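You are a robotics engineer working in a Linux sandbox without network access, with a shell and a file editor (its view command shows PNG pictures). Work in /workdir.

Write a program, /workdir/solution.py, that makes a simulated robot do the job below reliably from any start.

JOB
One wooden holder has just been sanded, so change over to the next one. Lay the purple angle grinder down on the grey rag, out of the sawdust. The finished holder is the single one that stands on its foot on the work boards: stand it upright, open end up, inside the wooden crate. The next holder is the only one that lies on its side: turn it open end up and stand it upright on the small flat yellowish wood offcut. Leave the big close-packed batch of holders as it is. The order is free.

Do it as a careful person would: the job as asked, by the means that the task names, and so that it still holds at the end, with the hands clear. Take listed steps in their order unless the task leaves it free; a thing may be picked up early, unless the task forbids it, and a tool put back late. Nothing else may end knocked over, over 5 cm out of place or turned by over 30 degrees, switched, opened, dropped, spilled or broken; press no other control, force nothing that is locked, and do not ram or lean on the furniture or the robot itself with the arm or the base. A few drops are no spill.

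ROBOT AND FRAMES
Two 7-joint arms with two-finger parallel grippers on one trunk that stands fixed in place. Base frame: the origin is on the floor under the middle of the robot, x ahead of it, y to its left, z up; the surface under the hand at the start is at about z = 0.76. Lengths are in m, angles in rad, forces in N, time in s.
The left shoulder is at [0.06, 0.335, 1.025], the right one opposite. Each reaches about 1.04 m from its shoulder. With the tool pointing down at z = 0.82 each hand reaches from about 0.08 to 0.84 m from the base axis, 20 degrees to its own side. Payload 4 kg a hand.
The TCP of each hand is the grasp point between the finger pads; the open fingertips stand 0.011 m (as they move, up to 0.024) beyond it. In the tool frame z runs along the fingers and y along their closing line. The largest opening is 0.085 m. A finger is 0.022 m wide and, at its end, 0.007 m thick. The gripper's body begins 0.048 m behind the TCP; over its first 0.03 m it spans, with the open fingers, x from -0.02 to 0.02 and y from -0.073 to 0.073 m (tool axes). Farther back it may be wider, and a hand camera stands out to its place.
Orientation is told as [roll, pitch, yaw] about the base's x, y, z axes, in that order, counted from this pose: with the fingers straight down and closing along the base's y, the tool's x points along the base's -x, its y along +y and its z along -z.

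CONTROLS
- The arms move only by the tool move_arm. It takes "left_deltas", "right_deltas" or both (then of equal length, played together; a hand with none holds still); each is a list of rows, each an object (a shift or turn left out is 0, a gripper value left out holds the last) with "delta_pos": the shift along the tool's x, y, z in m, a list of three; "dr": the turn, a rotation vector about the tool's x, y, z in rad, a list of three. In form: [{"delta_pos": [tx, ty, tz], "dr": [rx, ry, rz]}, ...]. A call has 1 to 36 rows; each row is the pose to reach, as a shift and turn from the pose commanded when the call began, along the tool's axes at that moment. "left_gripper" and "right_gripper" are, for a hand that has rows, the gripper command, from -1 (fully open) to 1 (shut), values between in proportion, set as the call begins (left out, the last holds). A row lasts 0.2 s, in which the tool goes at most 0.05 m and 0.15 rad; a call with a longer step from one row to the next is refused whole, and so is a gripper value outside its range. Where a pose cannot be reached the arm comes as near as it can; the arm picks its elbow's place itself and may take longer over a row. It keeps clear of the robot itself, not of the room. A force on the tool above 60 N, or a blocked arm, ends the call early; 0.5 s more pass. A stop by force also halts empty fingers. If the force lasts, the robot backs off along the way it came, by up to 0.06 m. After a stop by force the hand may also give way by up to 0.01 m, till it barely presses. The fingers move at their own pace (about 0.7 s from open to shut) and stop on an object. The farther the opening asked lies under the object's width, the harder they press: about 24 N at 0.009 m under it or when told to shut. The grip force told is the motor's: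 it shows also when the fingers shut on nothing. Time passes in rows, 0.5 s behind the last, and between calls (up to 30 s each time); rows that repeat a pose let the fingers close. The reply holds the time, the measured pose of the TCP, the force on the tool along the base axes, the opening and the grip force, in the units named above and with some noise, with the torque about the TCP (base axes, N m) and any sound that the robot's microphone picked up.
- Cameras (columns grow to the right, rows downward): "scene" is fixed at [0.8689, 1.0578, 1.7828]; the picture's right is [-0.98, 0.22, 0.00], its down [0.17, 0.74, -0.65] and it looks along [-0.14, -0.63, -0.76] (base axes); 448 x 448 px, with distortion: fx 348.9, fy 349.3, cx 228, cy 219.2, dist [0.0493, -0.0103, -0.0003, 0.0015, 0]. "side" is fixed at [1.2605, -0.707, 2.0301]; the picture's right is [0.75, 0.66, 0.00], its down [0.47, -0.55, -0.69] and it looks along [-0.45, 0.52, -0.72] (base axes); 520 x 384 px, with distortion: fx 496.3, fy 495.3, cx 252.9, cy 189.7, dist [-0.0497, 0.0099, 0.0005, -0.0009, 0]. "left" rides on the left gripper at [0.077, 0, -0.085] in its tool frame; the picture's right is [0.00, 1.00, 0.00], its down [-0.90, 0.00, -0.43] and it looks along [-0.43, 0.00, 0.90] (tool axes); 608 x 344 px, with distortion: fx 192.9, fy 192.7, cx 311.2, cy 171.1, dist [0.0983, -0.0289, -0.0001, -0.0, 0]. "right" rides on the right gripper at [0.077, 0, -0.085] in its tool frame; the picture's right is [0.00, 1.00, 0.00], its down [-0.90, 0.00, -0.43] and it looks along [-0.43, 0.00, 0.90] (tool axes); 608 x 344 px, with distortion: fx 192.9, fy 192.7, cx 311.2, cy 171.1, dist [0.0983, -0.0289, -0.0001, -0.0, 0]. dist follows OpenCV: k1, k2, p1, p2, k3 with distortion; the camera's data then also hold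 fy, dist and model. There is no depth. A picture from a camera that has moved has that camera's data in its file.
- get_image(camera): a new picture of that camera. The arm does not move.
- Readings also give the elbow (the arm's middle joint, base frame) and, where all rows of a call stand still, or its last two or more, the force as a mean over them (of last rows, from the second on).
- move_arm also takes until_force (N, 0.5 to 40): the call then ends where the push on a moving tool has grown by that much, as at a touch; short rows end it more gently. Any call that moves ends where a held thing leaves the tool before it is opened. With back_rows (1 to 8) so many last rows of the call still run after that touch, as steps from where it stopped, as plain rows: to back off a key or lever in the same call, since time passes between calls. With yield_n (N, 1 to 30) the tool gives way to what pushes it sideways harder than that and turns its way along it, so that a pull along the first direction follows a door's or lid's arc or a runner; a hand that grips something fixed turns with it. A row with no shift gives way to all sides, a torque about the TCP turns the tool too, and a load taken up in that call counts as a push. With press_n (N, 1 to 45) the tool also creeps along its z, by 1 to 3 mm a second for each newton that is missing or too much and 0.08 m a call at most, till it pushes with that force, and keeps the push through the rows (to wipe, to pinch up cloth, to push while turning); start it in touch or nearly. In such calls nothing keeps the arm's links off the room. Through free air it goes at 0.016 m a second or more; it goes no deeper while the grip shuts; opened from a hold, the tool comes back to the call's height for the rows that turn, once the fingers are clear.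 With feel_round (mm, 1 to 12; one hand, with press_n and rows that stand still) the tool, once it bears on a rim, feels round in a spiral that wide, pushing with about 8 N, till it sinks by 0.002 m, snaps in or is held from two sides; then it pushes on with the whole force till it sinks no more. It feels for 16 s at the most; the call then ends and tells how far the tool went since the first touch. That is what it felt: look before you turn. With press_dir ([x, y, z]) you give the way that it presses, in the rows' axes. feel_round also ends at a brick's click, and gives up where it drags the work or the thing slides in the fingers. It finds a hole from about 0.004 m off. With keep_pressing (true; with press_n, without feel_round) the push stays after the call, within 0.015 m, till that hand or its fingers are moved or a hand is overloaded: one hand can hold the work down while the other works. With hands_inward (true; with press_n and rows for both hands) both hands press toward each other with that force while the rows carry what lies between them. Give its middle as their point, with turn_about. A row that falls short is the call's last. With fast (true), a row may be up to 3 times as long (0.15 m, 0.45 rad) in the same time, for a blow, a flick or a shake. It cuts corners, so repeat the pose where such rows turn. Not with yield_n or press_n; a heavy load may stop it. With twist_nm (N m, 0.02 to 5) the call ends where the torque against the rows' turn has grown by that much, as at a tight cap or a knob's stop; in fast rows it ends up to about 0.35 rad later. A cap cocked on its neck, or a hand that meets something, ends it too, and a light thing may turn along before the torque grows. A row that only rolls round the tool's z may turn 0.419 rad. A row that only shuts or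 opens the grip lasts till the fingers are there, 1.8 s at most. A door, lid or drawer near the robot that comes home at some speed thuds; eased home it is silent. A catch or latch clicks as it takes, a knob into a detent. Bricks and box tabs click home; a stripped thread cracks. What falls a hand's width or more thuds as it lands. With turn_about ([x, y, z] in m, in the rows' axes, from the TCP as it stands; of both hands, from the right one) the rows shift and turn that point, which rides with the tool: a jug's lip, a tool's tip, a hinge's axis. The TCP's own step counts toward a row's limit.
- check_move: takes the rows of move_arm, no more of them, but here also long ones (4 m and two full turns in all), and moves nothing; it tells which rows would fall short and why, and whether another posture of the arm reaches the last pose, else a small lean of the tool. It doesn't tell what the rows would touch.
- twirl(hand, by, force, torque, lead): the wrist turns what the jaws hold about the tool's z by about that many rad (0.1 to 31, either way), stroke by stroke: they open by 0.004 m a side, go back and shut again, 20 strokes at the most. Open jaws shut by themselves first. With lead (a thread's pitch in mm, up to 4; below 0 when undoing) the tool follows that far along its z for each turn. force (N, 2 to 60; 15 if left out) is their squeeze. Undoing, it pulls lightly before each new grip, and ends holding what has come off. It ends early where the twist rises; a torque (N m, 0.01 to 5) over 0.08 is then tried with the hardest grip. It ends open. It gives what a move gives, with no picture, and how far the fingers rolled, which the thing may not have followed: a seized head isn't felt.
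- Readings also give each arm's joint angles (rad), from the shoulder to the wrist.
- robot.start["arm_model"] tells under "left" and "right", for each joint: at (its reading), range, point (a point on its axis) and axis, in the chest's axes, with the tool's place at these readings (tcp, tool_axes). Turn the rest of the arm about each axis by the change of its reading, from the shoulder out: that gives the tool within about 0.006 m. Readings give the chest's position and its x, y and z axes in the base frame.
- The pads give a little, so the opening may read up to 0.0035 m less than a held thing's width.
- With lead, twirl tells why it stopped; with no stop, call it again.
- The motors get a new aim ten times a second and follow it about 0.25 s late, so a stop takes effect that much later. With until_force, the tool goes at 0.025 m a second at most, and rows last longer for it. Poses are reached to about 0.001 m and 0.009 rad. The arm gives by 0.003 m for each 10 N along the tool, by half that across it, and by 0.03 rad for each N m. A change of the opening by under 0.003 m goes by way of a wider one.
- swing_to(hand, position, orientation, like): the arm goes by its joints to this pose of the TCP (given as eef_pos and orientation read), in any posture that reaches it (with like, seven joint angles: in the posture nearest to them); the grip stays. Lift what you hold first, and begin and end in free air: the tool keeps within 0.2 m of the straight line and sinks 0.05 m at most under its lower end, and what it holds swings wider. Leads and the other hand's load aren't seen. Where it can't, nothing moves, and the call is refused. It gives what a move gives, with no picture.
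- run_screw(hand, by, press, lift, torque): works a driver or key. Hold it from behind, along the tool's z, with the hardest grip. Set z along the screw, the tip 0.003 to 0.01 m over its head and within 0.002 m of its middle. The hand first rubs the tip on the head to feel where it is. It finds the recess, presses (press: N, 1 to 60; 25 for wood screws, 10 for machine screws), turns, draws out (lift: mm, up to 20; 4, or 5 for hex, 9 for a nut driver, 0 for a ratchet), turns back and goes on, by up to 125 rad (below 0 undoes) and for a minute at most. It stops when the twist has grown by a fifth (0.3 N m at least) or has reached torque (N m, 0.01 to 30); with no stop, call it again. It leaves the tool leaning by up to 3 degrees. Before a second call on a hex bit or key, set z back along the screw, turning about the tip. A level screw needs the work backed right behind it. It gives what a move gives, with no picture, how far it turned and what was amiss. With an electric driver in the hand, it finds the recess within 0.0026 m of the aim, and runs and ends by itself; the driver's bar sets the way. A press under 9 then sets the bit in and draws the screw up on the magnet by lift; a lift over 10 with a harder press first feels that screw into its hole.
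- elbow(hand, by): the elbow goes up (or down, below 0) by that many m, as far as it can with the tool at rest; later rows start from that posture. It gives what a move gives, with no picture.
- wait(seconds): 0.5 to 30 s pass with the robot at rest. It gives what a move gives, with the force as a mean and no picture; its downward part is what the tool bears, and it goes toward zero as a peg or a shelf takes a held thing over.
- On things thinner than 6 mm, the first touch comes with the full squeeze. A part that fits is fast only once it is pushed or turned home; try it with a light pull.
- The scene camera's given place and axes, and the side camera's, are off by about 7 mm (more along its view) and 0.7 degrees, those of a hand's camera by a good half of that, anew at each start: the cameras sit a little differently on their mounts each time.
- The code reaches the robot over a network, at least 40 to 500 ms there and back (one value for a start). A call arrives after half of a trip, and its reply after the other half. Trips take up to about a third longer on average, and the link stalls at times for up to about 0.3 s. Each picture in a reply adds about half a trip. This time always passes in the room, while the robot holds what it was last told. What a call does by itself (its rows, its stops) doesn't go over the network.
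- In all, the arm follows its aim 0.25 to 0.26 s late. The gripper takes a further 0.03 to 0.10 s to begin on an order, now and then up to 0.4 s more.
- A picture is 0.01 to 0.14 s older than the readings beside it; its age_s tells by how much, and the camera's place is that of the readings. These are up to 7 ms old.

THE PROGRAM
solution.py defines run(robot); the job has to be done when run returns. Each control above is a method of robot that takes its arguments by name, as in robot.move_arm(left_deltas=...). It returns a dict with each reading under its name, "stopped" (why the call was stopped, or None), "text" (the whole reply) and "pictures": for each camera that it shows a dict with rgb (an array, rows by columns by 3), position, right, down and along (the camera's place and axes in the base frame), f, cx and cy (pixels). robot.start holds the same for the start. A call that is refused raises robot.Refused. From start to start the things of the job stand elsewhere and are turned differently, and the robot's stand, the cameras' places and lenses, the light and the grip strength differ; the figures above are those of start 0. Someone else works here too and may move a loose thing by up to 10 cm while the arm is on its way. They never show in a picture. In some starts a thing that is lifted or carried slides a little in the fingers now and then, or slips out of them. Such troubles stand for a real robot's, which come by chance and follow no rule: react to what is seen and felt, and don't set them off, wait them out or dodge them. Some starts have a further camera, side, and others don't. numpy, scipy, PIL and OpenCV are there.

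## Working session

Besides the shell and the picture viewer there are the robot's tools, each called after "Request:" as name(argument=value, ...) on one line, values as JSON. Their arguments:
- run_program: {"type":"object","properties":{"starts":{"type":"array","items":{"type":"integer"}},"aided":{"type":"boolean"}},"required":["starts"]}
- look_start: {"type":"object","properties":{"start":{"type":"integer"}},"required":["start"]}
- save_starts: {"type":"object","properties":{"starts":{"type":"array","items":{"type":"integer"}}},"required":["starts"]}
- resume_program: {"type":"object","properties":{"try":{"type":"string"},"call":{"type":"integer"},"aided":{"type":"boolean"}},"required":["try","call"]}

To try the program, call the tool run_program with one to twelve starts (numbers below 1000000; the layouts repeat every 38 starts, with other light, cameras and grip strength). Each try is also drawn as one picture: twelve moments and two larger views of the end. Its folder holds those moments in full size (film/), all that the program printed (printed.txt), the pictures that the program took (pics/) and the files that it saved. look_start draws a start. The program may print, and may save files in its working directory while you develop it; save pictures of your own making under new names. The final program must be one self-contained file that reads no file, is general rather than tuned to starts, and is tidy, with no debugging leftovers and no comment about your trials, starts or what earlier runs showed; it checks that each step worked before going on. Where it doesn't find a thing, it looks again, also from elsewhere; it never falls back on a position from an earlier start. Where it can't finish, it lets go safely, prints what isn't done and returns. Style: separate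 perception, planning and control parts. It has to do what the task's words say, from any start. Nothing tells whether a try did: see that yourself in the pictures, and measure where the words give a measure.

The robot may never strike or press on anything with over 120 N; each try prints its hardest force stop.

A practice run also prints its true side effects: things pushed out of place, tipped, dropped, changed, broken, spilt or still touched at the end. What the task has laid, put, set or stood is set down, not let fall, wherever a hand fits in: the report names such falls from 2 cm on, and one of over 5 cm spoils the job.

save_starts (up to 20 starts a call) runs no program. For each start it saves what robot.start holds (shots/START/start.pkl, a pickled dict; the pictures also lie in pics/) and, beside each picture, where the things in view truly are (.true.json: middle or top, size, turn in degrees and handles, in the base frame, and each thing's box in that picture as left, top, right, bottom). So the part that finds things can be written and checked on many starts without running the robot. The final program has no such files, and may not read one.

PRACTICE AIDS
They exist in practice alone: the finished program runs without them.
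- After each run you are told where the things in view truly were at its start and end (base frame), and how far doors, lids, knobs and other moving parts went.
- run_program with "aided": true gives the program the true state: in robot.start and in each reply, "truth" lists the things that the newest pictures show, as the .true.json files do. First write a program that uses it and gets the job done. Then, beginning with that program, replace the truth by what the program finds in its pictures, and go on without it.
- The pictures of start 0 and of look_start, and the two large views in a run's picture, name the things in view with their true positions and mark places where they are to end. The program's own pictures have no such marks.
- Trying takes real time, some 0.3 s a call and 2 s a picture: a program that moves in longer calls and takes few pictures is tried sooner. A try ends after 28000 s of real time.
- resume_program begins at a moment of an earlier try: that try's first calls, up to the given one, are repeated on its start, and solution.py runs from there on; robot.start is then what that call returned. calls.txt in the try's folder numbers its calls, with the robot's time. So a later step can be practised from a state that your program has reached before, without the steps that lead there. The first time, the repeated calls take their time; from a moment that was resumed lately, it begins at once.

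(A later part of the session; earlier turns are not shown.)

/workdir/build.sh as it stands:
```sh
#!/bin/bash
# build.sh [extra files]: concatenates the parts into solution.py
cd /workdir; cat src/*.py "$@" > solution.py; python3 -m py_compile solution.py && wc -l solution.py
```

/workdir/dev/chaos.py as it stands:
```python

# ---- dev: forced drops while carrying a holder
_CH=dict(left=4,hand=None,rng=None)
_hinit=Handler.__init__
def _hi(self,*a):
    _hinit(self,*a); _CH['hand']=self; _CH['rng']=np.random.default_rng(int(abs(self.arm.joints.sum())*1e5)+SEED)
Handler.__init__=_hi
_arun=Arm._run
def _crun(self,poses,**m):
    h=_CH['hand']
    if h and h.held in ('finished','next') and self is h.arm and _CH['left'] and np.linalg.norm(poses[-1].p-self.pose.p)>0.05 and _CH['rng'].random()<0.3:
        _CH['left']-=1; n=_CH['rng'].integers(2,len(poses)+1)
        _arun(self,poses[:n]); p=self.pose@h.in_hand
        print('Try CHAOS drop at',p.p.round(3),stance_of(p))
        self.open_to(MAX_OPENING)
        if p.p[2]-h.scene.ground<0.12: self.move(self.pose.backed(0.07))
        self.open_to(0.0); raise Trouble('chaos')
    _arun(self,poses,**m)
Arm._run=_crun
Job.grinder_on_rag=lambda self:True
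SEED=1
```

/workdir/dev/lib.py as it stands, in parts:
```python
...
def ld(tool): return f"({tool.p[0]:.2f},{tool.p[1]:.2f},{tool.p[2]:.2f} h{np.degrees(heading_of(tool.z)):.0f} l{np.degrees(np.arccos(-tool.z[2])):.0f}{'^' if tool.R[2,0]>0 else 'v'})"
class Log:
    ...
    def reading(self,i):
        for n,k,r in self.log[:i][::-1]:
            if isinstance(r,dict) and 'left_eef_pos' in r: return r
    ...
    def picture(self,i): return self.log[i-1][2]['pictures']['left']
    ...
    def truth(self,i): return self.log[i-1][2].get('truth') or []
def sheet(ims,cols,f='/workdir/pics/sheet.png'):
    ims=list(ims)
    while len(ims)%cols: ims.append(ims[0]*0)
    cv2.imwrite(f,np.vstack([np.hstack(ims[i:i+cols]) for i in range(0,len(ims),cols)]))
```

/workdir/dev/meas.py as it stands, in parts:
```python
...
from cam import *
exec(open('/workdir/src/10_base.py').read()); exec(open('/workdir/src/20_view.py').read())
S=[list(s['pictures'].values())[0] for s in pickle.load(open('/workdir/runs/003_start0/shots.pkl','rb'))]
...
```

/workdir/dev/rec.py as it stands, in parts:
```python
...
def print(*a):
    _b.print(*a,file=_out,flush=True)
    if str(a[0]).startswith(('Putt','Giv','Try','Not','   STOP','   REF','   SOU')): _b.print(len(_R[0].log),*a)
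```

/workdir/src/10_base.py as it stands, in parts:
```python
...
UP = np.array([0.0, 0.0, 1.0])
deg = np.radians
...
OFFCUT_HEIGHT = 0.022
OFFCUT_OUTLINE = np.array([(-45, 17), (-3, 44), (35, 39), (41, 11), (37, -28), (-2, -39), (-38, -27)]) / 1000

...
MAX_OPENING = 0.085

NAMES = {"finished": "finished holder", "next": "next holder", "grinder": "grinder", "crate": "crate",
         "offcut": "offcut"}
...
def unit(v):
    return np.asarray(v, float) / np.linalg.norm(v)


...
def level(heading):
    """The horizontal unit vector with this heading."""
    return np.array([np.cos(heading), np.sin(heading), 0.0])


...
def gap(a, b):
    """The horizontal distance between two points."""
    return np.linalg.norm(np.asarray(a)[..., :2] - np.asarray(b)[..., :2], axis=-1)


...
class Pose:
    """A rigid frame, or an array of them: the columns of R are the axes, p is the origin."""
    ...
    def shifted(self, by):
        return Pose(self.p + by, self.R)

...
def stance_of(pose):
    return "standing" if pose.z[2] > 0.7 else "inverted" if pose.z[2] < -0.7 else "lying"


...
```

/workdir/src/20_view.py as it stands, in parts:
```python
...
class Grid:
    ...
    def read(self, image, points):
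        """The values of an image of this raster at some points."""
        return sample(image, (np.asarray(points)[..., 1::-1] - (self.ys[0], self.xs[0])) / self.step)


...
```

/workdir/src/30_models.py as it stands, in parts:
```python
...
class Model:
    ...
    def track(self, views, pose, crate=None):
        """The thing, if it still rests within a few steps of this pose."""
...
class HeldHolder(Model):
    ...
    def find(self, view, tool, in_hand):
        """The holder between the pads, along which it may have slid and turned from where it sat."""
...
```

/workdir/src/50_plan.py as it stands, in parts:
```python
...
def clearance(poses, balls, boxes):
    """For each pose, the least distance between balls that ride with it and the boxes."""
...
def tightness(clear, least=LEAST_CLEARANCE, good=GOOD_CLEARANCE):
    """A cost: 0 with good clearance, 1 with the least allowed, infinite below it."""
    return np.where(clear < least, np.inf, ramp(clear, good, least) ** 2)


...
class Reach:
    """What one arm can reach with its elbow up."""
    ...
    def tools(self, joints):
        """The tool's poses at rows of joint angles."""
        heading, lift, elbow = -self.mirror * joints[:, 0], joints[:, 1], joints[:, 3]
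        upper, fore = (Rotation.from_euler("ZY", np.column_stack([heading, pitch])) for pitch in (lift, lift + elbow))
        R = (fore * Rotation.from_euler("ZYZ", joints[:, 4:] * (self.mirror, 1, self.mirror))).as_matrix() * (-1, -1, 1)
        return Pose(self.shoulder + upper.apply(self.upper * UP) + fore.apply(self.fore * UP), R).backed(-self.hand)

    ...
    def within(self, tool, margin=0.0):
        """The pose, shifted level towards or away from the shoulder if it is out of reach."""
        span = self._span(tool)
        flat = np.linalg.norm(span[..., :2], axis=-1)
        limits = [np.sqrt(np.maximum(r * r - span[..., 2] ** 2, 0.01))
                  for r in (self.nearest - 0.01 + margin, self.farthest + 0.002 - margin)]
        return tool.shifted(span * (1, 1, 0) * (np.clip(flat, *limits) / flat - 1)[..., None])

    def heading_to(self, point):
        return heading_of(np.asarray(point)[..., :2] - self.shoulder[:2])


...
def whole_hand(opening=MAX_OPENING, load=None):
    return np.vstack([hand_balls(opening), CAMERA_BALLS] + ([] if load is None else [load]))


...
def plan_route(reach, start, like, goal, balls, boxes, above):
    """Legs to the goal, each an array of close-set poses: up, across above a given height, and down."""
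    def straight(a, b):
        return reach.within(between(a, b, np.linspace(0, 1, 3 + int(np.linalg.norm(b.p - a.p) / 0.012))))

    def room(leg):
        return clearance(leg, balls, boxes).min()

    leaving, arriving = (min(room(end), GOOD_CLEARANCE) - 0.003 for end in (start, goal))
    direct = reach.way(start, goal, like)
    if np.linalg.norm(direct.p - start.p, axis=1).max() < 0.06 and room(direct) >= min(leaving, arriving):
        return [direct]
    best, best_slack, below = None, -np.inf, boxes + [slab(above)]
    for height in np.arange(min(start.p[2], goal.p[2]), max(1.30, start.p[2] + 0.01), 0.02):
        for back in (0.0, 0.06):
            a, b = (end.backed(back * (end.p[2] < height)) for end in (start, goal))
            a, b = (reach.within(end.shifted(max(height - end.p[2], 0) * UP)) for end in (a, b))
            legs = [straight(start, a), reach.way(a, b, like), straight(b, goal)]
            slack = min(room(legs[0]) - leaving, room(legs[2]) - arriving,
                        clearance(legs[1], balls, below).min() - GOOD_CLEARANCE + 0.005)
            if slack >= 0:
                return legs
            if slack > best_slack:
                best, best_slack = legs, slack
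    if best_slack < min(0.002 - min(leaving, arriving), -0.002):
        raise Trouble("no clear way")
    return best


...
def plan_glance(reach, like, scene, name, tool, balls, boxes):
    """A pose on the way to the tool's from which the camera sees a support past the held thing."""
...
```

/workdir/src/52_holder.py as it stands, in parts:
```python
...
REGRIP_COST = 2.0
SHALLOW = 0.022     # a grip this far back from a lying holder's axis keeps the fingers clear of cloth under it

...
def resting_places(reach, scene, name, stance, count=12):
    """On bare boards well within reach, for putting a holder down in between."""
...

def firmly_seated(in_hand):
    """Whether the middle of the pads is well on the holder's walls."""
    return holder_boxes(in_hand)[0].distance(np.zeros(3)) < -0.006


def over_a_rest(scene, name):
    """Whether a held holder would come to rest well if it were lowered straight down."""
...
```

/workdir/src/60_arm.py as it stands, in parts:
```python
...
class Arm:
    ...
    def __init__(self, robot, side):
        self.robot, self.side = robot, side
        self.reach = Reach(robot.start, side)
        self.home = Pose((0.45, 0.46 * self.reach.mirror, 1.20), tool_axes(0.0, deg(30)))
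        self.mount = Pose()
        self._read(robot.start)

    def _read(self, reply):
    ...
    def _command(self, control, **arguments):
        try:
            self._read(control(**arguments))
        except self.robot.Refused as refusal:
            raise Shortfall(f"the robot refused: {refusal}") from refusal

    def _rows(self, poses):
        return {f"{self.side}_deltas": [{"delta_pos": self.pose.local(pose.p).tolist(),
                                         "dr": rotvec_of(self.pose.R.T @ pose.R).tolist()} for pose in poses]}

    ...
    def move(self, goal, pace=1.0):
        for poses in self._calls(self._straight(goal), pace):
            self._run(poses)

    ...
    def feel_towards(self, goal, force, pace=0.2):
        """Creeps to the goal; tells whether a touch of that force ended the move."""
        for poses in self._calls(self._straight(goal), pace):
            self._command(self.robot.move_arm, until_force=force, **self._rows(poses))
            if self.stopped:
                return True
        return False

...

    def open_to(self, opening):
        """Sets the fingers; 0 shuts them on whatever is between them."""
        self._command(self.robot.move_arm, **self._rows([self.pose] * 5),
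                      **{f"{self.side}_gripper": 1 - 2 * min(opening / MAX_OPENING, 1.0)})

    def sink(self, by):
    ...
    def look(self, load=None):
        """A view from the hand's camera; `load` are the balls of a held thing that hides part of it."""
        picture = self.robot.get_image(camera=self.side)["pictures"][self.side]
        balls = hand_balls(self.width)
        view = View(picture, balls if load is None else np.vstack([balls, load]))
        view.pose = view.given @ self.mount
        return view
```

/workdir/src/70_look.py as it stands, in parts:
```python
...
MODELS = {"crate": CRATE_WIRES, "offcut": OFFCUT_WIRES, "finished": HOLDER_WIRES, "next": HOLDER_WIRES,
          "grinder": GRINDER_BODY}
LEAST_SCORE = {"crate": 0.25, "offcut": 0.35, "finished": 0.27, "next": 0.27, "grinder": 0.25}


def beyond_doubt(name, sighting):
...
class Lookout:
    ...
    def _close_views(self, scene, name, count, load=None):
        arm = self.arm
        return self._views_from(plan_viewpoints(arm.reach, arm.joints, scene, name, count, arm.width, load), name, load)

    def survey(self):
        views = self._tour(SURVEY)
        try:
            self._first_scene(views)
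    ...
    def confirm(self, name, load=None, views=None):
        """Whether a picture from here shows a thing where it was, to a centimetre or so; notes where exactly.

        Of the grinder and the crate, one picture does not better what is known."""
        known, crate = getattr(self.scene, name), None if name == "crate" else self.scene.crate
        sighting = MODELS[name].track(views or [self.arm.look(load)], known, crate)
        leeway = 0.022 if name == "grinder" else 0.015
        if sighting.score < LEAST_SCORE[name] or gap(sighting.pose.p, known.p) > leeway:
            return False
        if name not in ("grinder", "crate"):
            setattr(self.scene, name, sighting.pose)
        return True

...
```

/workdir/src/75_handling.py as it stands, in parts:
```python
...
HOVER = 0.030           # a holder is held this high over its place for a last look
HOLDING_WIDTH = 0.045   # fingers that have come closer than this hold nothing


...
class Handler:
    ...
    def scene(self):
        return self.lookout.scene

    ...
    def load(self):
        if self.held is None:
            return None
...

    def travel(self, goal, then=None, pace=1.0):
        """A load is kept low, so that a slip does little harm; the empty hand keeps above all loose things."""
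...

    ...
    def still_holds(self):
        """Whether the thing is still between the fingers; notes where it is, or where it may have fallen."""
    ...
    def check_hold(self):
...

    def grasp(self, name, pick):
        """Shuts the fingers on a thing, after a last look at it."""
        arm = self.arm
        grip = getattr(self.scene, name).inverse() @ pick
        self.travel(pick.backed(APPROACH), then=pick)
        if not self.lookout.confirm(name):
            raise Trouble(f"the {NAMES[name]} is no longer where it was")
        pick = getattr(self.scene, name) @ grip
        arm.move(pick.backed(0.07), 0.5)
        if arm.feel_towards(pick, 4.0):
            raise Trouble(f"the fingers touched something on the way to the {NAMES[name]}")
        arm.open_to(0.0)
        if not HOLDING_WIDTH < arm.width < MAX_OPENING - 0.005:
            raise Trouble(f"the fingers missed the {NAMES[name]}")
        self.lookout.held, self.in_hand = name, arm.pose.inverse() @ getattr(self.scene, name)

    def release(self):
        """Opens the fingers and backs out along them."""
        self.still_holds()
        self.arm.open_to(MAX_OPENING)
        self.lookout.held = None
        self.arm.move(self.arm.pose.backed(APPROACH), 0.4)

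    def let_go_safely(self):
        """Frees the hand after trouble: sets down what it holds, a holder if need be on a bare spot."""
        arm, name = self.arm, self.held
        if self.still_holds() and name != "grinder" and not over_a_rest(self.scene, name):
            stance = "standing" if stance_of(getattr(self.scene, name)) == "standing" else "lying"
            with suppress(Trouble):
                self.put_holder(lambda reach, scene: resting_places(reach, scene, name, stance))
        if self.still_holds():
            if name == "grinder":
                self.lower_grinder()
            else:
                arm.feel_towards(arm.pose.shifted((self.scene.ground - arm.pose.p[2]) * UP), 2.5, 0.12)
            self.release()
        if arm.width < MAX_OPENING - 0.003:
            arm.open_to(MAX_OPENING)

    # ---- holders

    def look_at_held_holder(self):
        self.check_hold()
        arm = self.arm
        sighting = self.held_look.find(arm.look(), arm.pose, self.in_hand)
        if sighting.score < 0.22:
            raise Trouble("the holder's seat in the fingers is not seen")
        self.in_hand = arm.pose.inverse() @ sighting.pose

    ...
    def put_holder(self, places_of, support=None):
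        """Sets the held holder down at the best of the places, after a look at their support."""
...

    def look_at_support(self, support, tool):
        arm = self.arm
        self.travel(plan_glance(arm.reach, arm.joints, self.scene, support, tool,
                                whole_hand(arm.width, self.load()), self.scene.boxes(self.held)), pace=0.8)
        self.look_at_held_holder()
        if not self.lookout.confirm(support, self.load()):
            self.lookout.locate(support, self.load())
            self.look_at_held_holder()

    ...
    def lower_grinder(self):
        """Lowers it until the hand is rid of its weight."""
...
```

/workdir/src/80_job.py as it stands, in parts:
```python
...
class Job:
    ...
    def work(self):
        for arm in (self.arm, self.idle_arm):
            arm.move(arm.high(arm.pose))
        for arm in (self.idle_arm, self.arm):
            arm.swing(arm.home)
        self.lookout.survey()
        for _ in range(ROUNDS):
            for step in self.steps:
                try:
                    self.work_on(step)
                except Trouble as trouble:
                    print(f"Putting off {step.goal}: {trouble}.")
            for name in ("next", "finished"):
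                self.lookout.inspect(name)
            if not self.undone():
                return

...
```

View /workdir/pics/sheet.png

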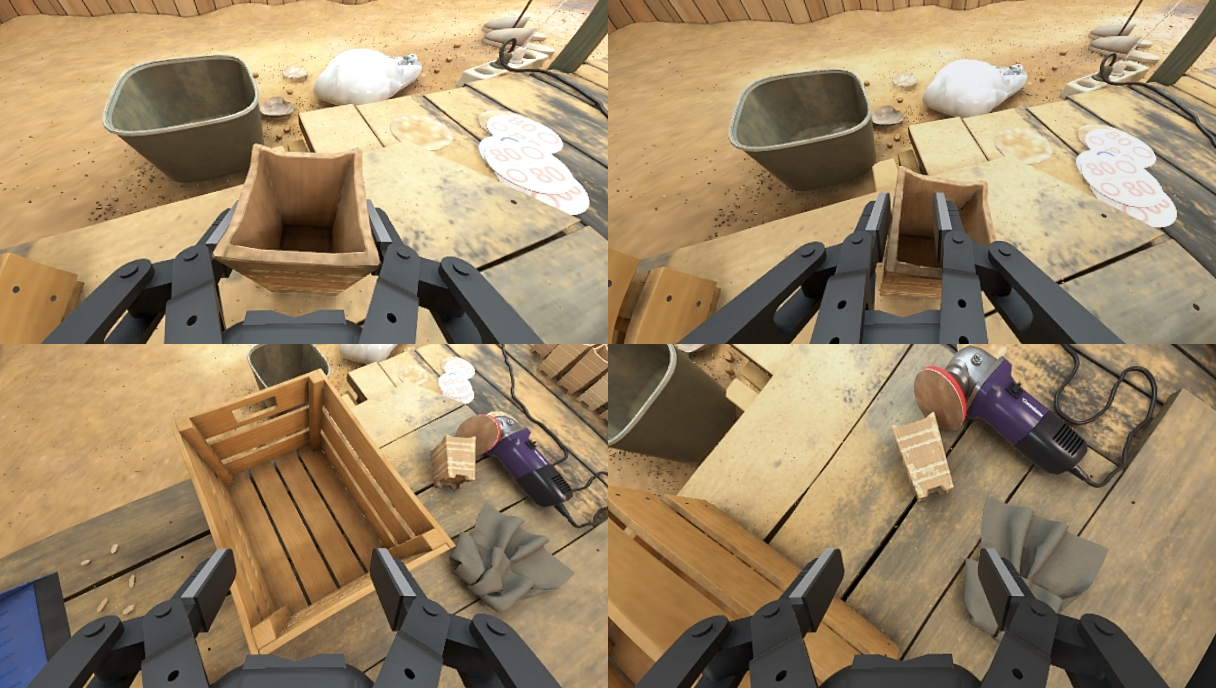

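```bash
cd /workdir && python3 - <<'E'
def sub(f,a,b,n=1):
    s=open(f).read(); assert s.count(a)==n,(f,a,s.count(a)); open(f,'w').write(s.replace(a,b))
sub('src/10_base.py','[(-45, 17), (-3, 44), (35, 39), (41, 11), (37, -28), (-2, -39), (-38, -27)]','[(-43, 15), (-1, 42), (37, 37), (43, 9), (39, -30), (0, -41), (-36, -29)]')
sub('src/60_arm.py','''        self.mount = Pose()
        self._read''','''        self.mount = Pose()
        self.shut = False
        self._read''')
sub('src/60_arm.py','''    def open_to(self, opening):
        """Sets the fingers; 0 shuts them on whatever is between them."""
        self._command(self.robot.move_arm, **self._rows([self.pose] * 5),
                      **{f"{self.side}_gripper": 1 - 2 * min(opening / MAX_OPENING, 1.0)})
''','''    def set_fingers(self, shut):
        self.shut = shut
        self._command(self.robot.move_arm, **self._rows([self.pose] * 5), **{f"{self.side}_gripper": 1 if shut else -1})

    def pause(self):
        """Lets the fingers settle, and reads them anew."""
        self._command(self.robot.wait, seconds=0.5)
''')
s=open('src/75_handling.py').read()
s=s.replace('open_to(0.0)','set_fingers(shut=True)').replace('open_to(MAX_OPENING)','set_fingers(shut=False)'); open('src/75_handling.py','w').write(s)
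s=open('dev/chaos.py').read()
s=s.replace('open_to(0.0)','set_fingers(shut=True)').replace('open_to(MAX_OPENING)','set_fingers(shut=False)'); open('dev/chaos.py','w').write(s)
sub('src/75_handling.py','''        arm, name = self.arm, self.held
        if self.still_holds() and name != "grinder" and not over_a_rest(self.scene, name):
            stance = "standing" if stance_of(getattr(self.scene, name)) == "standing" else "lying"
            with suppress(Trouble):
                self.put_holder(lambda reach, scene: resting_places(reach, scene, name, stance))
        if self.still_holds():
            if name == "grinder":
                self.lower_grinder()
            else:
                arm.feel_towards(arm.pose.shifted((self.scene.ground - arm.pose.p[2]) * UP), 2.5, 0.12)
            self.release()
        if arm.width < MAX_OPENING - 0.003:
            arm.set_fingers(shut=False)
''','''        arm, name = self.arm, self.held
        arm.pause()
        if self.still_holds() and name != "grinder" and not over_a_rest(self.scene, name):
            stance = "standing" if stance_of(getattr(self.scene, name)) == "standing" else "lying"
            with suppress(Trouble):
                self.put_holder(lambda reach, scene: resting_places(reach, scene, name, stance))
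        if arm.shut and arm.width > PINCHING_WIDTH:
            if name == "grinder":
                self.lower_grinder()
            else:
                arm.feel_towards(arm.pose.shifted((self.scene.ground - arm.pose.p[2]) * UP), 2.5, 0.12)
            self.release()
        elif arm.shut:
            arm.set_fingers(shut=False)
''')
sub('src/75_handling.py','''HOLDING_WIDTH = 0.045   # fingers that have come closer than this hold nothing
''','''HOLDING_WIDTH = 0.045   # fingers that have come closer than this have lost their grip
PINCHING_WIDTH = 0.003  # down to this they may still have caught a holder by one wall
''')
sub('src/75_handling.py','''        self.check_hold()
        arm = self.arm
        sighting = self.held_look.find(arm.look(), arm.pose, self.in_hand)
''','''        arm = self.arm
        view = arm.look()
        arm.pause()
        self.check_hold()
        sighting = self.held_look.find(view, arm.pose, self.in_hand)
''')
sub('src/70_look.py','''        """Whether a picture from here shows a thing where it was, to a centimetre or so; notes where exactly.

        Of the grinder and the crate, one picture does not better what is known."""
        known, crate = getattr(self.scene, name), None if name == "crate" else self.scene.crate
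        sighting = MODELS[name].track(views or [self.arm.look(load)], known, crate)
        leeway = 0.022 if name == "grinder" else 0.015
        if sighting.score < LEAST_SCORE[name] or gap(sighting.pose.p, known.p) > leeway:
            return False
        if name not in ("grinder", "crate"):
''','''        """Whether a picture from here shows a thing where it was; of a holder, notes where exactly."""
        known, crate = getattr(self.scene, name), None if name == "crate" else self.scene.crate
        sighting = MODELS[name].track(views or [self.arm.look(load)], known, crate)
        if sighting.score < LEAST_SCORE[name] or gap(sighting.pose.p, known.p) > LEEWAY[name]:
            return False
        if name in HOLDERS:
''')
sub('src/70_look.py','''"grinder": 0.25}
''','''"grinder": 0.25}
LEEWAY = {"crate": 0.015, "offcut": 0.008, "finished": 0.015, "next": 0.015, "grinder": 0.022}
''')
sub('src/10_base.py','''NAMES = {''','''HOLDERS = ("next", "finished")
NAMES = {''')
sub('src/80_job.py','for name in ("next", "finished"):','for name in HOLDERS:')
sub('src/50_plan.py','''    def heading_to(''','''    def eased(self, tool):
        """The pose brought within reach, and turned about the TCP if the wrist cannot bend that far."""
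        for _ in range(3):
            tool = self.within(tool)
            joints = self.joints(tool)
            if abs(joints[5]) > 1.93:
                joints[5] = joints[5].clip(-1.85, 1.85)
                tool = Pose(tool.p, self.tools(joints[None]).R[0])
        return self.within(tool)

    def heading_to(''')
sub('src/50_plan.py','''a, b = (reach.within(end.shifted(max(height - end.p[2], 0) * UP)) for end in (a, b))''','''a, b = (reach.eased(end.shifted(max(height - end.p[2], 0) * UP)) for end in (a, b))''')
E
python3 - <<'E'
import sys; sys.path.insert(0,'/workdir/dev')
from lib import *
L=Log('017_start25'); R=Reach(L.start,'left'); t=L.tool(133); print(L.reading(133)['left_joint angles'],R.joints(t).round(2))
for h in (0.05,0.1,0.2,0.3):
    a=t.shifted(h*UP); e=R.eased(a); print(h,R.joints(a).round(2),R.joints(e).round(2),ld(e))
print(L.log[134][2]['text'][:400])
ws=[r['left_width'] for run in ('015_start16','015_start18','017_start4') for n,k,r in Log(run).log if isinstance(r,dict) and r.get('left_width',1)<0.02]; print(min(ws),max(ws),np.round(sorted(ws)[-6:],4))
E
```

```text
[-0.62, 1.014, -0.138, 1.147, -0.511, 1.415, -0.855] [-0.55  1.    0.    1.17 -0.62  1.44 -0.79]
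0.05 [-0.55  0.93  0.    1.14 -0.61  1.52 -0.85] [-0.55  0.93  0.    1.14 -0.61  1.52 -0.85] (0.59,0.45,0.90 h-90 l42v)
0.1 [-0.55  0.87  0.    1.09 -0.61  1.61 -0.91] [-0.55  0.87  0.    1.09 -0.61  1.61 -0.91] (0.59,0.45,0.95 h-90 l42v)
0.2 [-0.55  0.8   0.    0.9  -0.63  1.82 -1.06] [-0.55  0.8   0.    0.9  -0.63  1.82 -1.06] (0.59,0.45,1.05 h-90 l42v)
0.3 [-0.55  0.81  0.    0.56 -0.72  2.08 -1.28] [-0.58  0.58  0.    0.97 -0.69  1.74 -1.14] (0.59,0.45,1.15 h-70 l40v)
left hand would fall short: row 17, 18 (row 17: joint 6 at its end (1 is at the shoulder); short by 0.016 m and 0.035 rad; no clear posture reaches the last pose from here; it does with the tool turned by [0.0, -0.192, 0.175] rad about the base axes)
0.0 0.0004 [0.0004 0.0004 0.0004 0.0004 0.0004 0.0004]
```

```bash
cd /workdir && cat > dev/slips.py <<'E'
import sys; sys.path.insert(0,'/workdir/dev')
from lib import *
for run in sys.argv[1:]:
    if not os.path.exists(f'/workdir/runs/{run}/log.pkl'): continue
    D=pickle.load(open(f'/workdir/runs/{run}/log.pkl','rb')); L=Log.__new__(Log); L.log=D['log']
    for i,(n,k,r) in enumerate(L.log,1):
        if isinstance(r,dict) and 'left the tool' in (r.get('stopped') or ''):
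            t=L.tool(i); land=None
            for j in range(i,min(i+60,len(L.log))):
                if L.log[j][0]=='get_image':
                    T=[x for x in L.truth(j+1) if x['name'].startswith('rough') and gap(x['centre'],(0.635,0.82))>0.06 and gap(x['centre'],t.p)<0.5]
                    if T: land=min(T,key=lambda x:gap(x['centre'],t.p)); break
            if land:
                d=np.array(land['centre'])-t.p; f=unit(t.z*(1,1,0))
                print(run,i,ld(t),'->',land['centre'],land['tilt'],f'fwd {d@f:.2f} side {d@np.cross(UP,f):.2f}')
            else: print(run,i,ld(t))
E
python3 dev/slips.py $(ls runs | grep -v "^014\|^00[345]\|^016")
```

```text
011_start2 71 (0.58,0.70,0.97 h-87 l7v) -> [0.579, 0.738, 0.814] 87 fwd -0.04 side -0.00
011_start2 127 (0.46,0.56,0.93 h-149 l7v) -> [0.453, 0.562, 0.814] 87 fwd 0.00 side -0.00
012_start22 55 (0.82,0.36,1.12 h-3 l40^) -> [0.883, 0.154, 0.814] 87 fwd 0.07 side -0.20
012_start22 398 (0.80,0.23,0.96 h-66 l33^) -> [0.821, 0.211, 0.814] 87 fwd 0.02 side 0.01
012_start22 479 (0.89,0.51,1.01 h22 l41^) -> [0.859, 0.502, 0.853] 0 fwd -0.03 side 0.00
012_start5 62 (0.53,0.58,1.13 h-17 l42^) -> [0.706, 0.57, 0.826] 87 fwd 0.17 side 0.04
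012_start5 91 (0.66,0.64,1.08 h52 l17^) -> [0.68, 0.571, 0.826] 87 fwd -0.04 side -0.06
012_start5 314 (0.43,0.83,0.94 h45 l5^) -> [0.428, 0.791, 0.814] 87 fwd -0.03 side -0.02
015_start16 105 (0.84,0.27,1.08 h-29 l35^) -> [0.966, 0.266, 0.814] 87 fwd 0.11 side 0.06
015_start18 78 (0.96,0.14,1.07 h-1 l55^) -> [0.869, 0.127, 0.814] 87 fwd -0.09 side -0.01
015_start18 115 (0.61,0.54,1.08 h98 l22^) -> [0.554, 0.403, 0.814] 87 fwd -0.12 side 0.07
017_start25 253 (0.44,0.37,0.94 h143 l25v) -> [0.416, 0.414, 0.814] 87 fwd 0.05 side -0.02
```

```bash
cd /workdir && python3 - <<'E'
def sub(f,a,b,n=1):
    s=open(f).read(); assert s.count(a)==n,(f,a,s.count(a)); open(f,'w').write(s.replace(a,b))
sub('src/52_holder.py','''def firmly_seated(''','''def plan_drawing_in(reach, tool, balls, boxes):
    """A level move that brings a load away from the far edge of the bench before it is raised."""
    headings = reach.heading_to(tool.p) + deg(np.arange(140, 221, 20))
    ways = Pose([tool.p + np.outer(np.arange(0, 0.25, 0.02), level(heading)) for heading in headings], tool.R)
    room = np.minimum.accumulate(clearance(ways, balls, boxes), 1)
    cost = (tightness(room, min(room[0, 0], 0.02) - 0.002) + reach.cost(ways) + gap(ways.p, tool.p)
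            + 10 * np.maximum(gap(ways.p, reach.shoulder) - SAFE_REACH, 0))
    return ways[np.unravel_index(np.argmin(cost), cost.shape)]


def firmly_seated(''')
sub('src/52_holder.py','''SHALLOW = ''','''SAFE_REACH = 0.80   # a holder that falls no farther out than this can be picked up again
SHALLOW = ''')
sub('src/75_handling.py','''    def look_at_support(self, support, tool):
        arm = self.arm
        self.travel(plan_glance(arm.reach, arm.joints, self.scene, support, tool,
                                whole_hand(arm.width, self.load()), self.scene.boxes(self.held)), pace=0.8)
''','''    def look_at_support(self, support, tool):
        arm = self.arm
        balls, boxes = whole_hand(arm.width, self.load()), self.scene.boxes(self.held)
        inner = plan_drawing_in(arm.reach, arm.pose, balls, boxes)
        if gap(inner.p, arm.pose.p) > 0.01:
            arm.move(inner, 0.6)
        self.travel(plan_glance(arm.reach, arm.joints, self.scene, support, tool, balls, boxes), pace=0.8)
''')
E
sed -i 's/^SEED=.*/SEED=2/' dev/chaos.py; ./build.sh dev/rec.py dev/chaos.py
```

```text
2546 solution.py
```

Request:
run_program(starts=[1,7,12,19,26,3], aided=true)

```text
start 1: the program ran to its end; ended at 632 s after 366 calls; force stops 0; side effects: none; picture: runs/018_start1/film.png
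truly, at the start (base frame, m): angle grinder middle [0.764, -0.038, 0.816], turned -4.0 degrees; grey rag middle [0.6, 0.189, 0.795]; rough wooden holder middle [0.98, 0.189, 0.841], turned 22.0 degrees; crate top [0.972, 0.514, 0.794], turned 173.0 degrees; rough wooden holder middle [0.635, 0.82, 0.814], turned -160.0 degrees; wood offcut middle [0.453, 0.491, 0.793], turned -57.0 degrees; sanded wooden holder middle [0.381, -0.44, 0.819], turned -89.0 degrees; sanded wooden holder middle [0.453, -0.454, 0.819], turned 91.0 degrees; sanded wooden holder middle [0.384, -0.526, 0.819], turned 0.0 degrees; sanded wooden holder middle [0.453, -0.374, 0.819], turned 179.0 degrees; sanded wooden holder middle [0.456, -0.535, 0.819], turned 0.0 degrees; sanded wooden holder middle [0.529, -0.461, 0.819], turned -180.0 degrees; sanded wooden holder middle [0.388, -0.607, 0.819], turned -90.0 degrees; sanded wooden holder middle [0.533, -0.537, 0.819], turned -90.0 degrees; sanded wooden holder middle [0.461, -0.613, 0.819], turned -91.0 degrees; sanded wooden holder middle [0.605, -0.452, 0.819], turned -90.0 degrees
truly, at the end (base frame, m): angle grinder middle [0.764, -0.038, 0.816], turned -4.0 degrees; grey rag middle [0.598, 0.186, 0.794]; rough wooden holder middle [0.974, 0.554, 0.853], turned -58.0 degrees; crate top [0.972, 0.514, 0.794], turned 173.0 degrees; rough wooden holder middle [0.455, 0.487, 0.863], turned 33.0 degrees; wood offcut middle [0.453, 0.491, 0.793], turned -57.0 degrees; sanded wooden holder middle [0.453, -0.454, 0.819], turned 91.0 degrees; sanded wooden holder middle [0.381, -0.44, 0.819], turned -89.0 degrees; sanded wooden holder middle [0.456, -0.535, 0.819], turned 0.0 degrees; sanded wooden holder middle [0.529, -0.461, 0.819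], turned -180.0 degrees; sanded wooden holder middle [0.453, -0.374, 0.819], turned 179.0 degrees; sanded wooden holder middle [0.384, -0.526, 0.819], turned 0.0 degrees; sanded wooden holder middle [0.533, -0.537, 0.819], turned -90.0 degrees; sanded wooden holder middle [0.461, -0.613, 0.819], turned -91.0 degrees; sanded wooden holder middle [0.605, -0.452, 0.819], turned -90.0 degrees; sanded wooden holder middle [0.388, -0.607, 0.819], turned -90.0 degrees
truly, parts that move: sanding pad turns from 0 (shut) to 360 (open) degrees: -0 at the start, -0 to -0 on the way, -0 at the end; grinder switch slides from 0 (shut) to 12 (open) mm: -0 at the start, -0 to -0 on the way, -0 at the end; speed dial turns from 0 (shut) to 180 (open) degrees: 90 at the start, 90 to 90 on the way, 90 at the end
56 Try CHAOS drop at [0.859 0.258 0.961] standing
58 Trying again for the finished holder in the crate: chaos.
94 Try CHAOS drop at [0.712 0.207 1.042] lying
96 Trying again for the finished holder in the crate: chaos.
163 Try CHAOS drop at [0.648 0.472 0.997] lying
164    SOUND 164 heard thud
165 Trying again for the finished holder in the crate: chaos.
211 Try CHAOS drop at [0.607 0.449 1.121] lying
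212    SOUND 212 heard thud
213 Trying again for the finished holder in the crate: chaos.

start 7: the program ran to its end; ended at 326 s after 174 calls; force stops 0; side effects: none; picture: runs/018_start7/film.png
truly, at the start (base frame, m): angle grinder middle [0.764, -0.038, 0.816], turned -4.0 degrees; grey rag middle [0.6, 0.189, 0.795]; rough wooden holder middle [0.942, 0.142, 0.841], turned 29.0 degrees; crate top [0.95, 0.538, 0.794], turned -31.0 degrees; rough wooden holder middle [0.635, 0.82, 0.814], turned -160.0 degrees; wood offcut middle [0.365, 0.488, 0.793], turned -120.0 degrees; speed dial middle [0.689, -0.068, 0.807], turned to 90.0 degrees (shut 0.0, open 180.0)
truly, at the end (base frame, m): angle grinder middle [0.764, -0.038, 0.816], turned -4.0 degrees; grey rag middle [0.6, 0.189, 0.795]; rough wooden holder middle [0.953, 0.581, 0.853], turned 16.0 degrees; crate top [0.95, 0.538, 0.794], turned -31.0 degrees; rough wooden holder middle [0.365, 0.487, 0.863], turned -173.0 degrees; wood offcut middle [0.365, 0.488, 0.793], turned -120.0 degrees; sanded wooden holder middle [0.453, -0.454, 0.819], turned 91.0 degrees; sanded wooden holder middle [0.381, -0.44, 0.819], turned -89.0 degrees; sanded wooden holder middle [0.456, -0.535, 0.819], turned 0.0 degrees; sanded wooden holder middle [0.529, -0.461, 0.819], turned -180.0 degrees; sanded wooden holder middle [0.453, -0.374, 0.819], turned 179.0 degrees; sanded wooden holder middle [0.384, -0.526, 0.819], turned 0.0 degrees; sanded wooden holder middle [0.533, -0.537, 0.819], turned -90.0 degrees; sanded wooden holder middle [0.461, -0.613, 0.819], turned -91.0 degrees; sanded wooden holder middle [0.605, -0.452, 0.819], turned -90.0 degrees; sanded wooden holder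 middle [0.388, -0.607, 0.819], turned -90.0 degrees
truly, parts that move: speed dial turns from 0 (shut) to 180 (open) degrees: 90 at the start, 90 to 90 on the way, 90 at the end; sanding pad turns from 0 (shut) to 360 (open) degrees: -0 at the start, -0 to -0 on the way, -0 at the end; grinder switch slides from 0 (shut) to 12 (open) mm: -0 at the start, -0 to -0 on the way, -0 at the end; spindle lock button slides from 0 (shut) to 4 (open) mm: -0 at the start, -0 to -0 on the way, -0 at the end
86 Try CHAOS drop at [0.564 0.821 0.845] lying
89 Trying again for the next holder on the offcut: chaos.

start 12: the program ran to its end; ended at 515 s after 311 calls; force stops 0; side effects: rough was dropped, not set down; rough wooden holder was let fall 26 cm into its place; picture: runs/018_start12/film.png
truly, at the start (base frame, m): angle grinder middle [0.764, -0.037, 0.816], turned -4.0 degrees; grey rag middle [0.6, 0.189, 0.795]; rough wooden holder middle [0.843, 0.147, 0.841], turned 44.0 degrees; crate top [0.939, 0.467, 0.794], turned -84.0 degrees; rough wooden holder middle [0.635, 0.82, 0.814], turned -160.0 degrees; wood offcut middle [0.431, 0.352, 0.793], turned -164.0 degrees; sanded wooden holder middle [0.529, -0.461, 0.819], turned -180.0 degrees; sanded wooden holder middle [0.533, -0.537, 0.819], turned -90.0 degrees; sanded wooden holder middle [0.453, -0.454, 0.819], turned 91.0 degrees; sanded wooden holder middle [0.456, -0.535, 0.819], turned 0.0 degrees; sanded wooden holder middle [0.605, -0.452, 0.819], turned -90.0 degrees; sanded wooden holder middle [0.611, -0.533, 0.819], turned 0.0 degrees; sanded wooden holder middle [0.453, -0.374, 0.819], turned 179.0 degrees; sanded wooden holder middle [0.384, -0.526, 0.819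], turned 0.0 degrees; sanded wooden holder middle [0.461, -0.613, 0.819], turned -91.0 degrees; sanded wooden holder middle [0.54, -0.62, 0.819], turned 180.0 degrees
truly, at the end (base frame, m): angle grinder middle [0.764, -0.037, 0.816], turned -4.0 degrees; grey rag middle [0.6, 0.189, 0.795]; rough wooden holder middle [0.848, 0.355, 0.853], turned 84.0 degrees; crate top [0.937, 0.465, 0.794], turned -84.0 degrees; rough wooden holder middle [0.43, 0.353, 0.863], turned 16.0 degrees; wood offcut middle [0.431, 0.352, 0.793], turned -164.0 degrees; sanded wooden holder middle [0.453, -0.454, 0.819], turned 91.0 degrees; sanded wooden holder middle [0.381, -0.44, 0.819], turned -89.0 degrees; sanded wooden holder middle [0.456, -0.535, 0.819], turned 0.0 degrees; sanded wooden holder middle [0.529, -0.461, 0.819], turned -180.0 degrees; sanded wooden holder middle [0.453, -0.374, 0.819], turned 179.0 degrees; sanded wooden holder middle [0.384, -0.526, 0.819], turned 0.0 degrees; sanded wooden holder middle [0.533, -0.537, 0.819], turned -90.0 degrees; sanded wooden holder middle [0.461, -0.613, 0.819], turned -91.0 degrees; sanded wooden holder middle [0.605, -0.452, 0.819], turned -90.0 degrees; sanded wooden holder middle [0.388, -0.607, 0.819], turned -90.0 degrees
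truly, parts that move: sanding pad turns from 0 (shut) to 360 (open) degrees: -0 at the start, -0 to -0 on the way, -0 at the end; grinder switch slides from 0 (shut) to 12 (open) mm: -0 at the start, -0 to -0 on the way, -0 at the end; speed dial turns from 0 (shut) to 180 (open) degrees: 90 at the start, 90 to 90 on the way, 90 at the end; spindle lock button slides from 0 (shut) to 4 (open) mm: -0 at the start, -0 to -0 on the way, -0 at the end
64 Trying again for the finished holder in the crate: the finished holder is no longer where it was.
97 Try CHAOS drop at [0.781 0.373 1.12 ] standing
98    SOUND 98 heard thud
99 Trying again for the finished holder in the crate: chaos.
192 Try CHAOS drop at [0.515 0.809 0.85 ] lying
194 Try CHAOS drop at [0.502 0.825 0.916] lying
196 Trying again for the next holder on the offcut: chaos.
237 Try CHAOS drop at [0.507 0.697 0.863] lying
240 Trying again for the next holder on the offcut: chaos.

start 19: the program ran to its end; ended at 415 s after 254 calls; force stops 0; side effects: rough wooden holder was let fall 3 cm into its place; picture: runs/018_start19/film.png
truly, at the start (base frame, m): angle grinder middle [0.764, -0.038, 0.816], turned -4.0 degrees; grey rag middle [0.6, 0.189, 0.795]; rough wooden holder middle [0.984, 0.149, 0.841], turned 29.0 degrees; crate top [0.954, 0.496, 0.794], turned 50.0 degrees; rough wooden holder middle [0.635, 0.82, 0.814], turned -160.0 degrees; wood offcut middle [0.588, 0.669, 0.793], turned -30.0 degrees; speed dial middle [0.689, -0.068, 0.807], turned to 90.0 degrees (shut 0.0, open 180.0)
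truly, at the end (base frame, m): angle grinder middle [0.764, -0.038, 0.816], turned -4.0 degrees; grey rag middle [0.6, 0.189, 0.795]; rough wooden holder middle [0.925, 0.463, 0.853], turned 98.0 degrees; crate top [0.954, 0.496, 0.794], turned 50.0 degrees; rough wooden holder middle [0.587, 0.666, 0.863], turned 59.0 degrees; wood offcut middle [0.588, 0.669, 0.793], turned -30.0 degrees; sanded wooden holder middle [0.453, -0.454, 0.819], turned 91.0 degrees; sanded wooden holder middle [0.381, -0.44, 0.819], turned -89.0 degrees; sanded wooden holder middle [0.456, -0.535, 0.819], turned 0.0 degrees; sanded wooden holder middle [0.529, -0.461, 0.819], turned -180.0 degrees; sanded wooden holder middle [0.453, -0.374, 0.819], turned 179.0 degrees; sanded wooden holder middle [0.384, -0.526, 0.819], turned 0.0 degrees; sanded wooden holder middle [0.533, -0.537, 0.819], turned -90.0 degrees; sanded wooden holder middle [0.461, -0.613, 0.819], turned -91.0 degrees; sanded wooden holder middle [0.605, -0.452, 0.819], turned -90.0 degrees; sanded wooden holder middle [0.388, -0.607, 0.819], turned -90.0 degrees
truly, parts that move: speed dial turns from 0 (shut) to 180 (open) degrees: 90 at the start, 90 to 90 on the way, 90 at the end; sanding pad turns from 0 (shut) to 360 (open) degrees: -0 at the start, -0 to -0 on the way, -0 at the end; grinder switch slides from 0 (shut) to 12 (open) mm: -0 at the start, -0 to -0 on the way, -0 at the end; spindle lock button slides from 0 (shut) to 4 (open) mm: -0 at the start, -0 to -0 on the way, -0 at the end
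92 Try CHAOS drop at [0.925 0.463 0.89 ] standing
95 Trying again for the finished holder in the crate: chaos.
175 Try CHAOS drop at [0.457 0.803 0.883] lying
178 Trying again for the next holder on the offcut: chaos.

start 26: the program ran to its end; ended at 1044 s after 598 calls; force stops 0; side effects: none; picture: runs/018_start26/film.png
truly, at the start (base frame, m): angle grinder middle [0.764, -0.038, 0.816], turned -4.0 degrees; grey rag middle [0.6, 0.189, 0.795]; rough wooden holder middle [0.761, 0.143, 0.841], turned -35.0 degrees; crate top [0.945, 0.545, 0.794], turned -56.0 degrees; rough wooden holder middle [0.635, 0.82, 0.814], turned -160.0 degrees; wood offcut middle [0.376, 0.683, 0.793], turned 154.0 degrees; sanded wooden holder middle [0.529, -0.461, 0.819], turned -180.0 degrees; sanded wooden holder middle [0.453, -0.454, 0.819], turned 91.0 degrees; sanded wooden holder middle [0.605, -0.452, 0.819], turned -90.0 degrees; sanded wooden holder middle [0.533, -0.537, 0.819], turned -90.0 degrees; sanded wooden holder middle [0.453, -0.374, 0.819], turned 179.0 degrees; sanded wooden holder middle [0.456, -0.535, 0.819], turned 0.0 degrees; sanded wooden holder middle [0.611, -0.533, 0.819], turned 0.0 degrees; sanded wooden holder middle [0.381, -0.44, 0.819], turned -89.0 degrees; sanded wooden holder middle [0.384, -0.526, 0.819], turned 0.0 degrees; sanded wooden holder middle [0.687, -0.456, 0.819], turned -90.0 degrees
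truly, at the end (base frame, m): angle grinder middle [0.764, -0.038, 0.816], turned -4.0 degrees; grey rag middle [0.581, 0.166, 0.791]; rough wooden holder middle [0.913, 0.621, 0.853], turned 108.0 degrees; crate top [0.945, 0.545, 0.794], turned -56.0 degrees; rough wooden holder middle [0.372, 0.689, 0.863], turned -147.0 degrees; wood offcut middle [0.376, 0.683, 0.793], turned 154.0 degrees; sanded wooden holder middle [0.453, -0.454, 0.819], turned 91.0 degrees; sanded wooden holder middle [0.381, -0.44, 0.819], turned -89.0 degrees; sanded wooden holder middle [0.456, -0.535, 0.819], turned 0.0 degrees; sanded wooden holder middle [0.529, -0.461, 0.819], turned -180.0 degrees; sanded wooden holder middle [0.453, -0.374, 0.819], turned 179.0 degrees; sanded wooden holder middle [0.384, -0.526, 0.819], turned 0.0 degrees; sanded wooden holder middle [0.533, -0.537, 0.819], turned -90.0 degrees; sanded wooden holder middle [0.461, -0.613, 0.819], turned -91.0 degrees; sanded wooden holder middle [0.605, -0.452, 0.819], turned -90.0 degrees; sanded wooden holder middle [0.388, -0.607, 0.819], turned -90.0 degrees
truly, parts that move: sanding pad turns from 0 (shut) to 360 (open) degrees: -0 at the start, -0 to -0 on the way, -0 at the end; grinder switch slides from 0 (shut) to 12 (open) mm: -0 at the start, -0 to -0 on the way, -0 at the end; speed dial turns from 0 (shut) to 180 (open) degrees: 90 at the start, 90 to 90 on the way, 90 at the end
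49 Try CHAOS drop at [0.76  0.141 0.897] standing
52 Trying again for the finished holder in the crate: chaos.
96 Try CHAOS drop at [0.769 0.281 0.988] standing
97    SOUND 97 heard thud
98 Trying again for the finished holder in the crate: chaos.
135 Try CHAOS drop at [0.656 0.274 0.907] lying
136    SOUND 136 heard thud
137 Trying again for the finished holder in the crate: chaos.
176 Try CHAOS drop at [0.656 0.248 0.906] lying
178 Trying again for the finished holder in the crate: chaos.
255    STOP 255 move_arm stopped in row 8 (left hand): the held thing left the tool; the commanded pose is now the measured one
255 Trying again for the finished holder in the crate: the arm was stopped: stopped in row 8 (left hand): the held thing left the tool; the commanded pose is now the measured one.
297 Trying again for the finished holder in the crate: the holder has slid to the ends of the fingers.
352 Trying again for the finished holder in the crate: the holder cannot be put there as it is held.
390 Trying again for the finished holder in the crate: the finished holder is no longer where it was.
432    STOP 432 move_arm stopped in row 5 (left hand): the held thing left the tool; the commanded pose is now the measured one
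432 Trying again for the finished holder in the crate: the arm was stopped: stopped in row 5 (left hand): the held thing left the tool; the commanded pose is now the measured one.
514 Trying again for the next holder on the offcut: the holder did not meet its support where it should.

start 3: the program ran to its end; ended at 812 s after 439 calls; force stops 0; side effects: rough tipped; rough was dropped, not set down; rough wooden holder was let fall 22 cm into its place; picture: runs/018_start3/film.png
truly, at the start (base frame, m): angle grinder middle [0.764, -0.038, 0.816], turned -4.0 degrees; grey rag middle [0.6, 0.189, 0.795]; rough wooden holder middle [0.868, 0.124, 0.841], turned -29.0 degrees; crate top [0.812, 0.523, 0.794], turned -163.0 degrees; rough wooden holder middle [0.635, 0.82, 0.814], turned -160.0 degrees; wood offcut middle [0.502, 0.76, 0.793], turned -35.0 degrees; speed dial middle [0.689, -0.068, 0.807], turned to 90.0 degrees (shut 0.0, open 180.0)
truly, at the end (base frame, m): angle grinder middle [0.764, -0.038, 0.816], turned -4.0 degrees; grey rag middle [0.6, 0.189, 0.795]; rough wooden holder middle [0.689, 0.421, 0.826], turned -172.0 degrees; crate top [0.812, 0.523, 0.794], turned -163.0 degrees; rough wooden holder middle [0.503, 0.76, 0.863], turned 167.0 degrees; wood offcut middle [0.502, 0.76, 0.793], turned -35.0 degrees; sanded wooden holder middle [0.453, -0.454, 0.819], turned 91.0 degrees; sanded wooden holder middle [0.381, -0.44, 0.819], turned -89.0 degrees; sanded wooden holder middle [0.456, -0.535, 0.819], turned 0.0 degrees; sanded wooden holder middle [0.529, -0.461, 0.819], turned -180.0 degrees; sanded wooden holder middle [0.453, -0.374, 0.819], turned 179.0 degrees; sanded wooden holder middle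 [0.384, -0.526, 0.819], turned 0.0 degrees; sanded wooden holder middle [0.533, -0.537, 0.819], turned -90.0 degrees; sanded wooden holder middle [0.461, -0.613, 0.819], turned -91.0 degrees; sanded wooden holder middle [0.605, -0.452, 0.819], turned -90.0 degrees; sanded wooden holder middle [0.388, -0.607, 0.819], turned -90.0 degrees
truly, parts that move: speed dial turns from 0 (shut) to 180 (open) degrees: 90 at the start, 90 to 90 on the way, 90 at the end; sanding pad turns from 0 (shut) to 360 (open) degrees: -0 at the start, -0 to -0 on the way, -0 at the end; grinder switch slides from 0 (shut) to 12 (open) mm: -0 at the start, -0 to -0 on the way, -0 at the end
46    STOP 46 move_arm stopped in row 5 (left hand): the held thing left the tool; the commanded pose is now the measured one
46 Trying again for the finished holder in the crate: the arm was stopped: stopped in row 5 (left hand): the held thing left the tool; the commanded pose is now the measured one.
76 Trying again for the finished holder in the crate: the finished holder is no longer where it was.
125 Try CHAOS drop at [0.736 0.516 1.023] standing
126    SOUND 126 heard thud
127 Trying again for the finished holder in the crate: chaos.
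164 Try CHAOS drop at [0.826 0.509 1.06 ] lying
165    SOUND 165 heard thud
166 Trying again for the finished holder in the crate: chaos.
199 Try CHAOS drop at [0.645 0.534 1.067] lying
200    SOUND 200 heard thud
201 Trying again for the finished holder in the crate: chaos.
226 Putting off the finished holder in the crate: the finished holder can be neither lifted where it is nor slid to a better place.
242 Trying again for the next holder on the offcut: the holder has slid to the ends of the fingers.
280 Trying again for the next holder on the offcut: the holder has slid to the ends of the fingers.
321 Try CHAOS drop at [0.626 0.818 0.931] lying
322    SOUND 322 heard thud
323 Trying again for the next holder on the offcut: chaos.
416 Putting off the finished holder in the crate: the finished holder can be neither lifted where it is nor slid to a better place.
425 Putting off the finished holder in the crate: the finished holder can be neither lifted where it is nor slid to a better place.
439 Not done: the finished holder in the crate.
```

```bash
cd /workdir && awk '!($1+0>0) || ($1>=195 && $1<=230)' runs/018_start3/trace.txt | tail -12 | cut -c1-135; awk '($1>=495 && $1<=560)' runs/018_start26/trace.txt | cut -c1-135; python3 - <<'E'
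import sys; sys.path.insert(0,'/workdir/dev')
from lib import *
L=Log('018_start3'); idx=[i for i in L.pics if i<=226][-2:]
print([(t['centre'],t['tilt'],t['yaw']) for t in L.truth(idx[-1]) if t['name'].startswith('rough')])
sheet([L.picture(i)['rgb'][...,::-1] for i in idx],2)
E
```

```text
 208 track 0.52 d[-1, 1, 0] err[-2, 0, -10] tilt 0/None
 226 see finished 0.56 [0.69  0.423 0.828] err[1, 2, 2] tilt 87/87
Putting off the finished holder in the crate: the finished holder can be neither lifted where it is nor slid to a better place.
 227 plan_holder (0.642,0.802,0.815 h109 l23^) skew 0 -> [0.424 0.628 0.816] rest
Trying again for the next holder on the offcut: the holder has slid to the ends of the fingers.
Trying again for the next holder on the offcut: the holder has slid to the ends of the fingers.
Try CHAOS drop at [0.626 0.818 0.931] lying
   SOUND 322 heard thud
Trying again for the next holder on the offcut: chaos.
Putting off the finished holder in the crate: the finished holder can be neither lifted where it is nor slid to a better place.
Putting off the finished holder in the crate: the finished holder can be neither lifted where it is nor slid to a better place.
Not done: the finished holder in the crate.
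 499 track 0.48 d[1, 1, 0] err[0, 0, 2] tilt 87/87
 501 feel_towards False left 1mm (0.649,0.778,0.825 h110 l23^)
 502 grasp 0.0613
 506 find 0.62 d[0, 0, 0] 0deg err[0, 0, 2] tilt 87/87
 511 find 0.56 d[-1, 1, 0] 1deg err[0, 1, 1] tilt 87/87
 513 feel_towards True left 49mm (0.552,0.787,0.857 h136 l23^)
 516 feel_towards True left 73mm (0.553,0.786,0.857 h136 l23^)
 523 track 0.78 d[0, 1, 0] err[0, -1, -9] tilt 0/0
 546 see next 0.50 [0.519 0.817 0.816] err[-2, -1, 2] tilt 87/87
 546 plan_holder (0.516,0.820,0.827 h-45 l17^) skew 0 -> [0.376 0.681 0.865] place
 557 track 0.48 d[-2, 1, 0] err[-4, 1, 2] tilt 87/87
 559 feel_towards False left 1mm (0.514,0.822,0.827 h-45 l17^)
 560 grasp 0.0656
[([0.689, 0.421, 0.826], 87, -172.0), ([0.635, 0.82, 0.814], 87, -160.0)]
```

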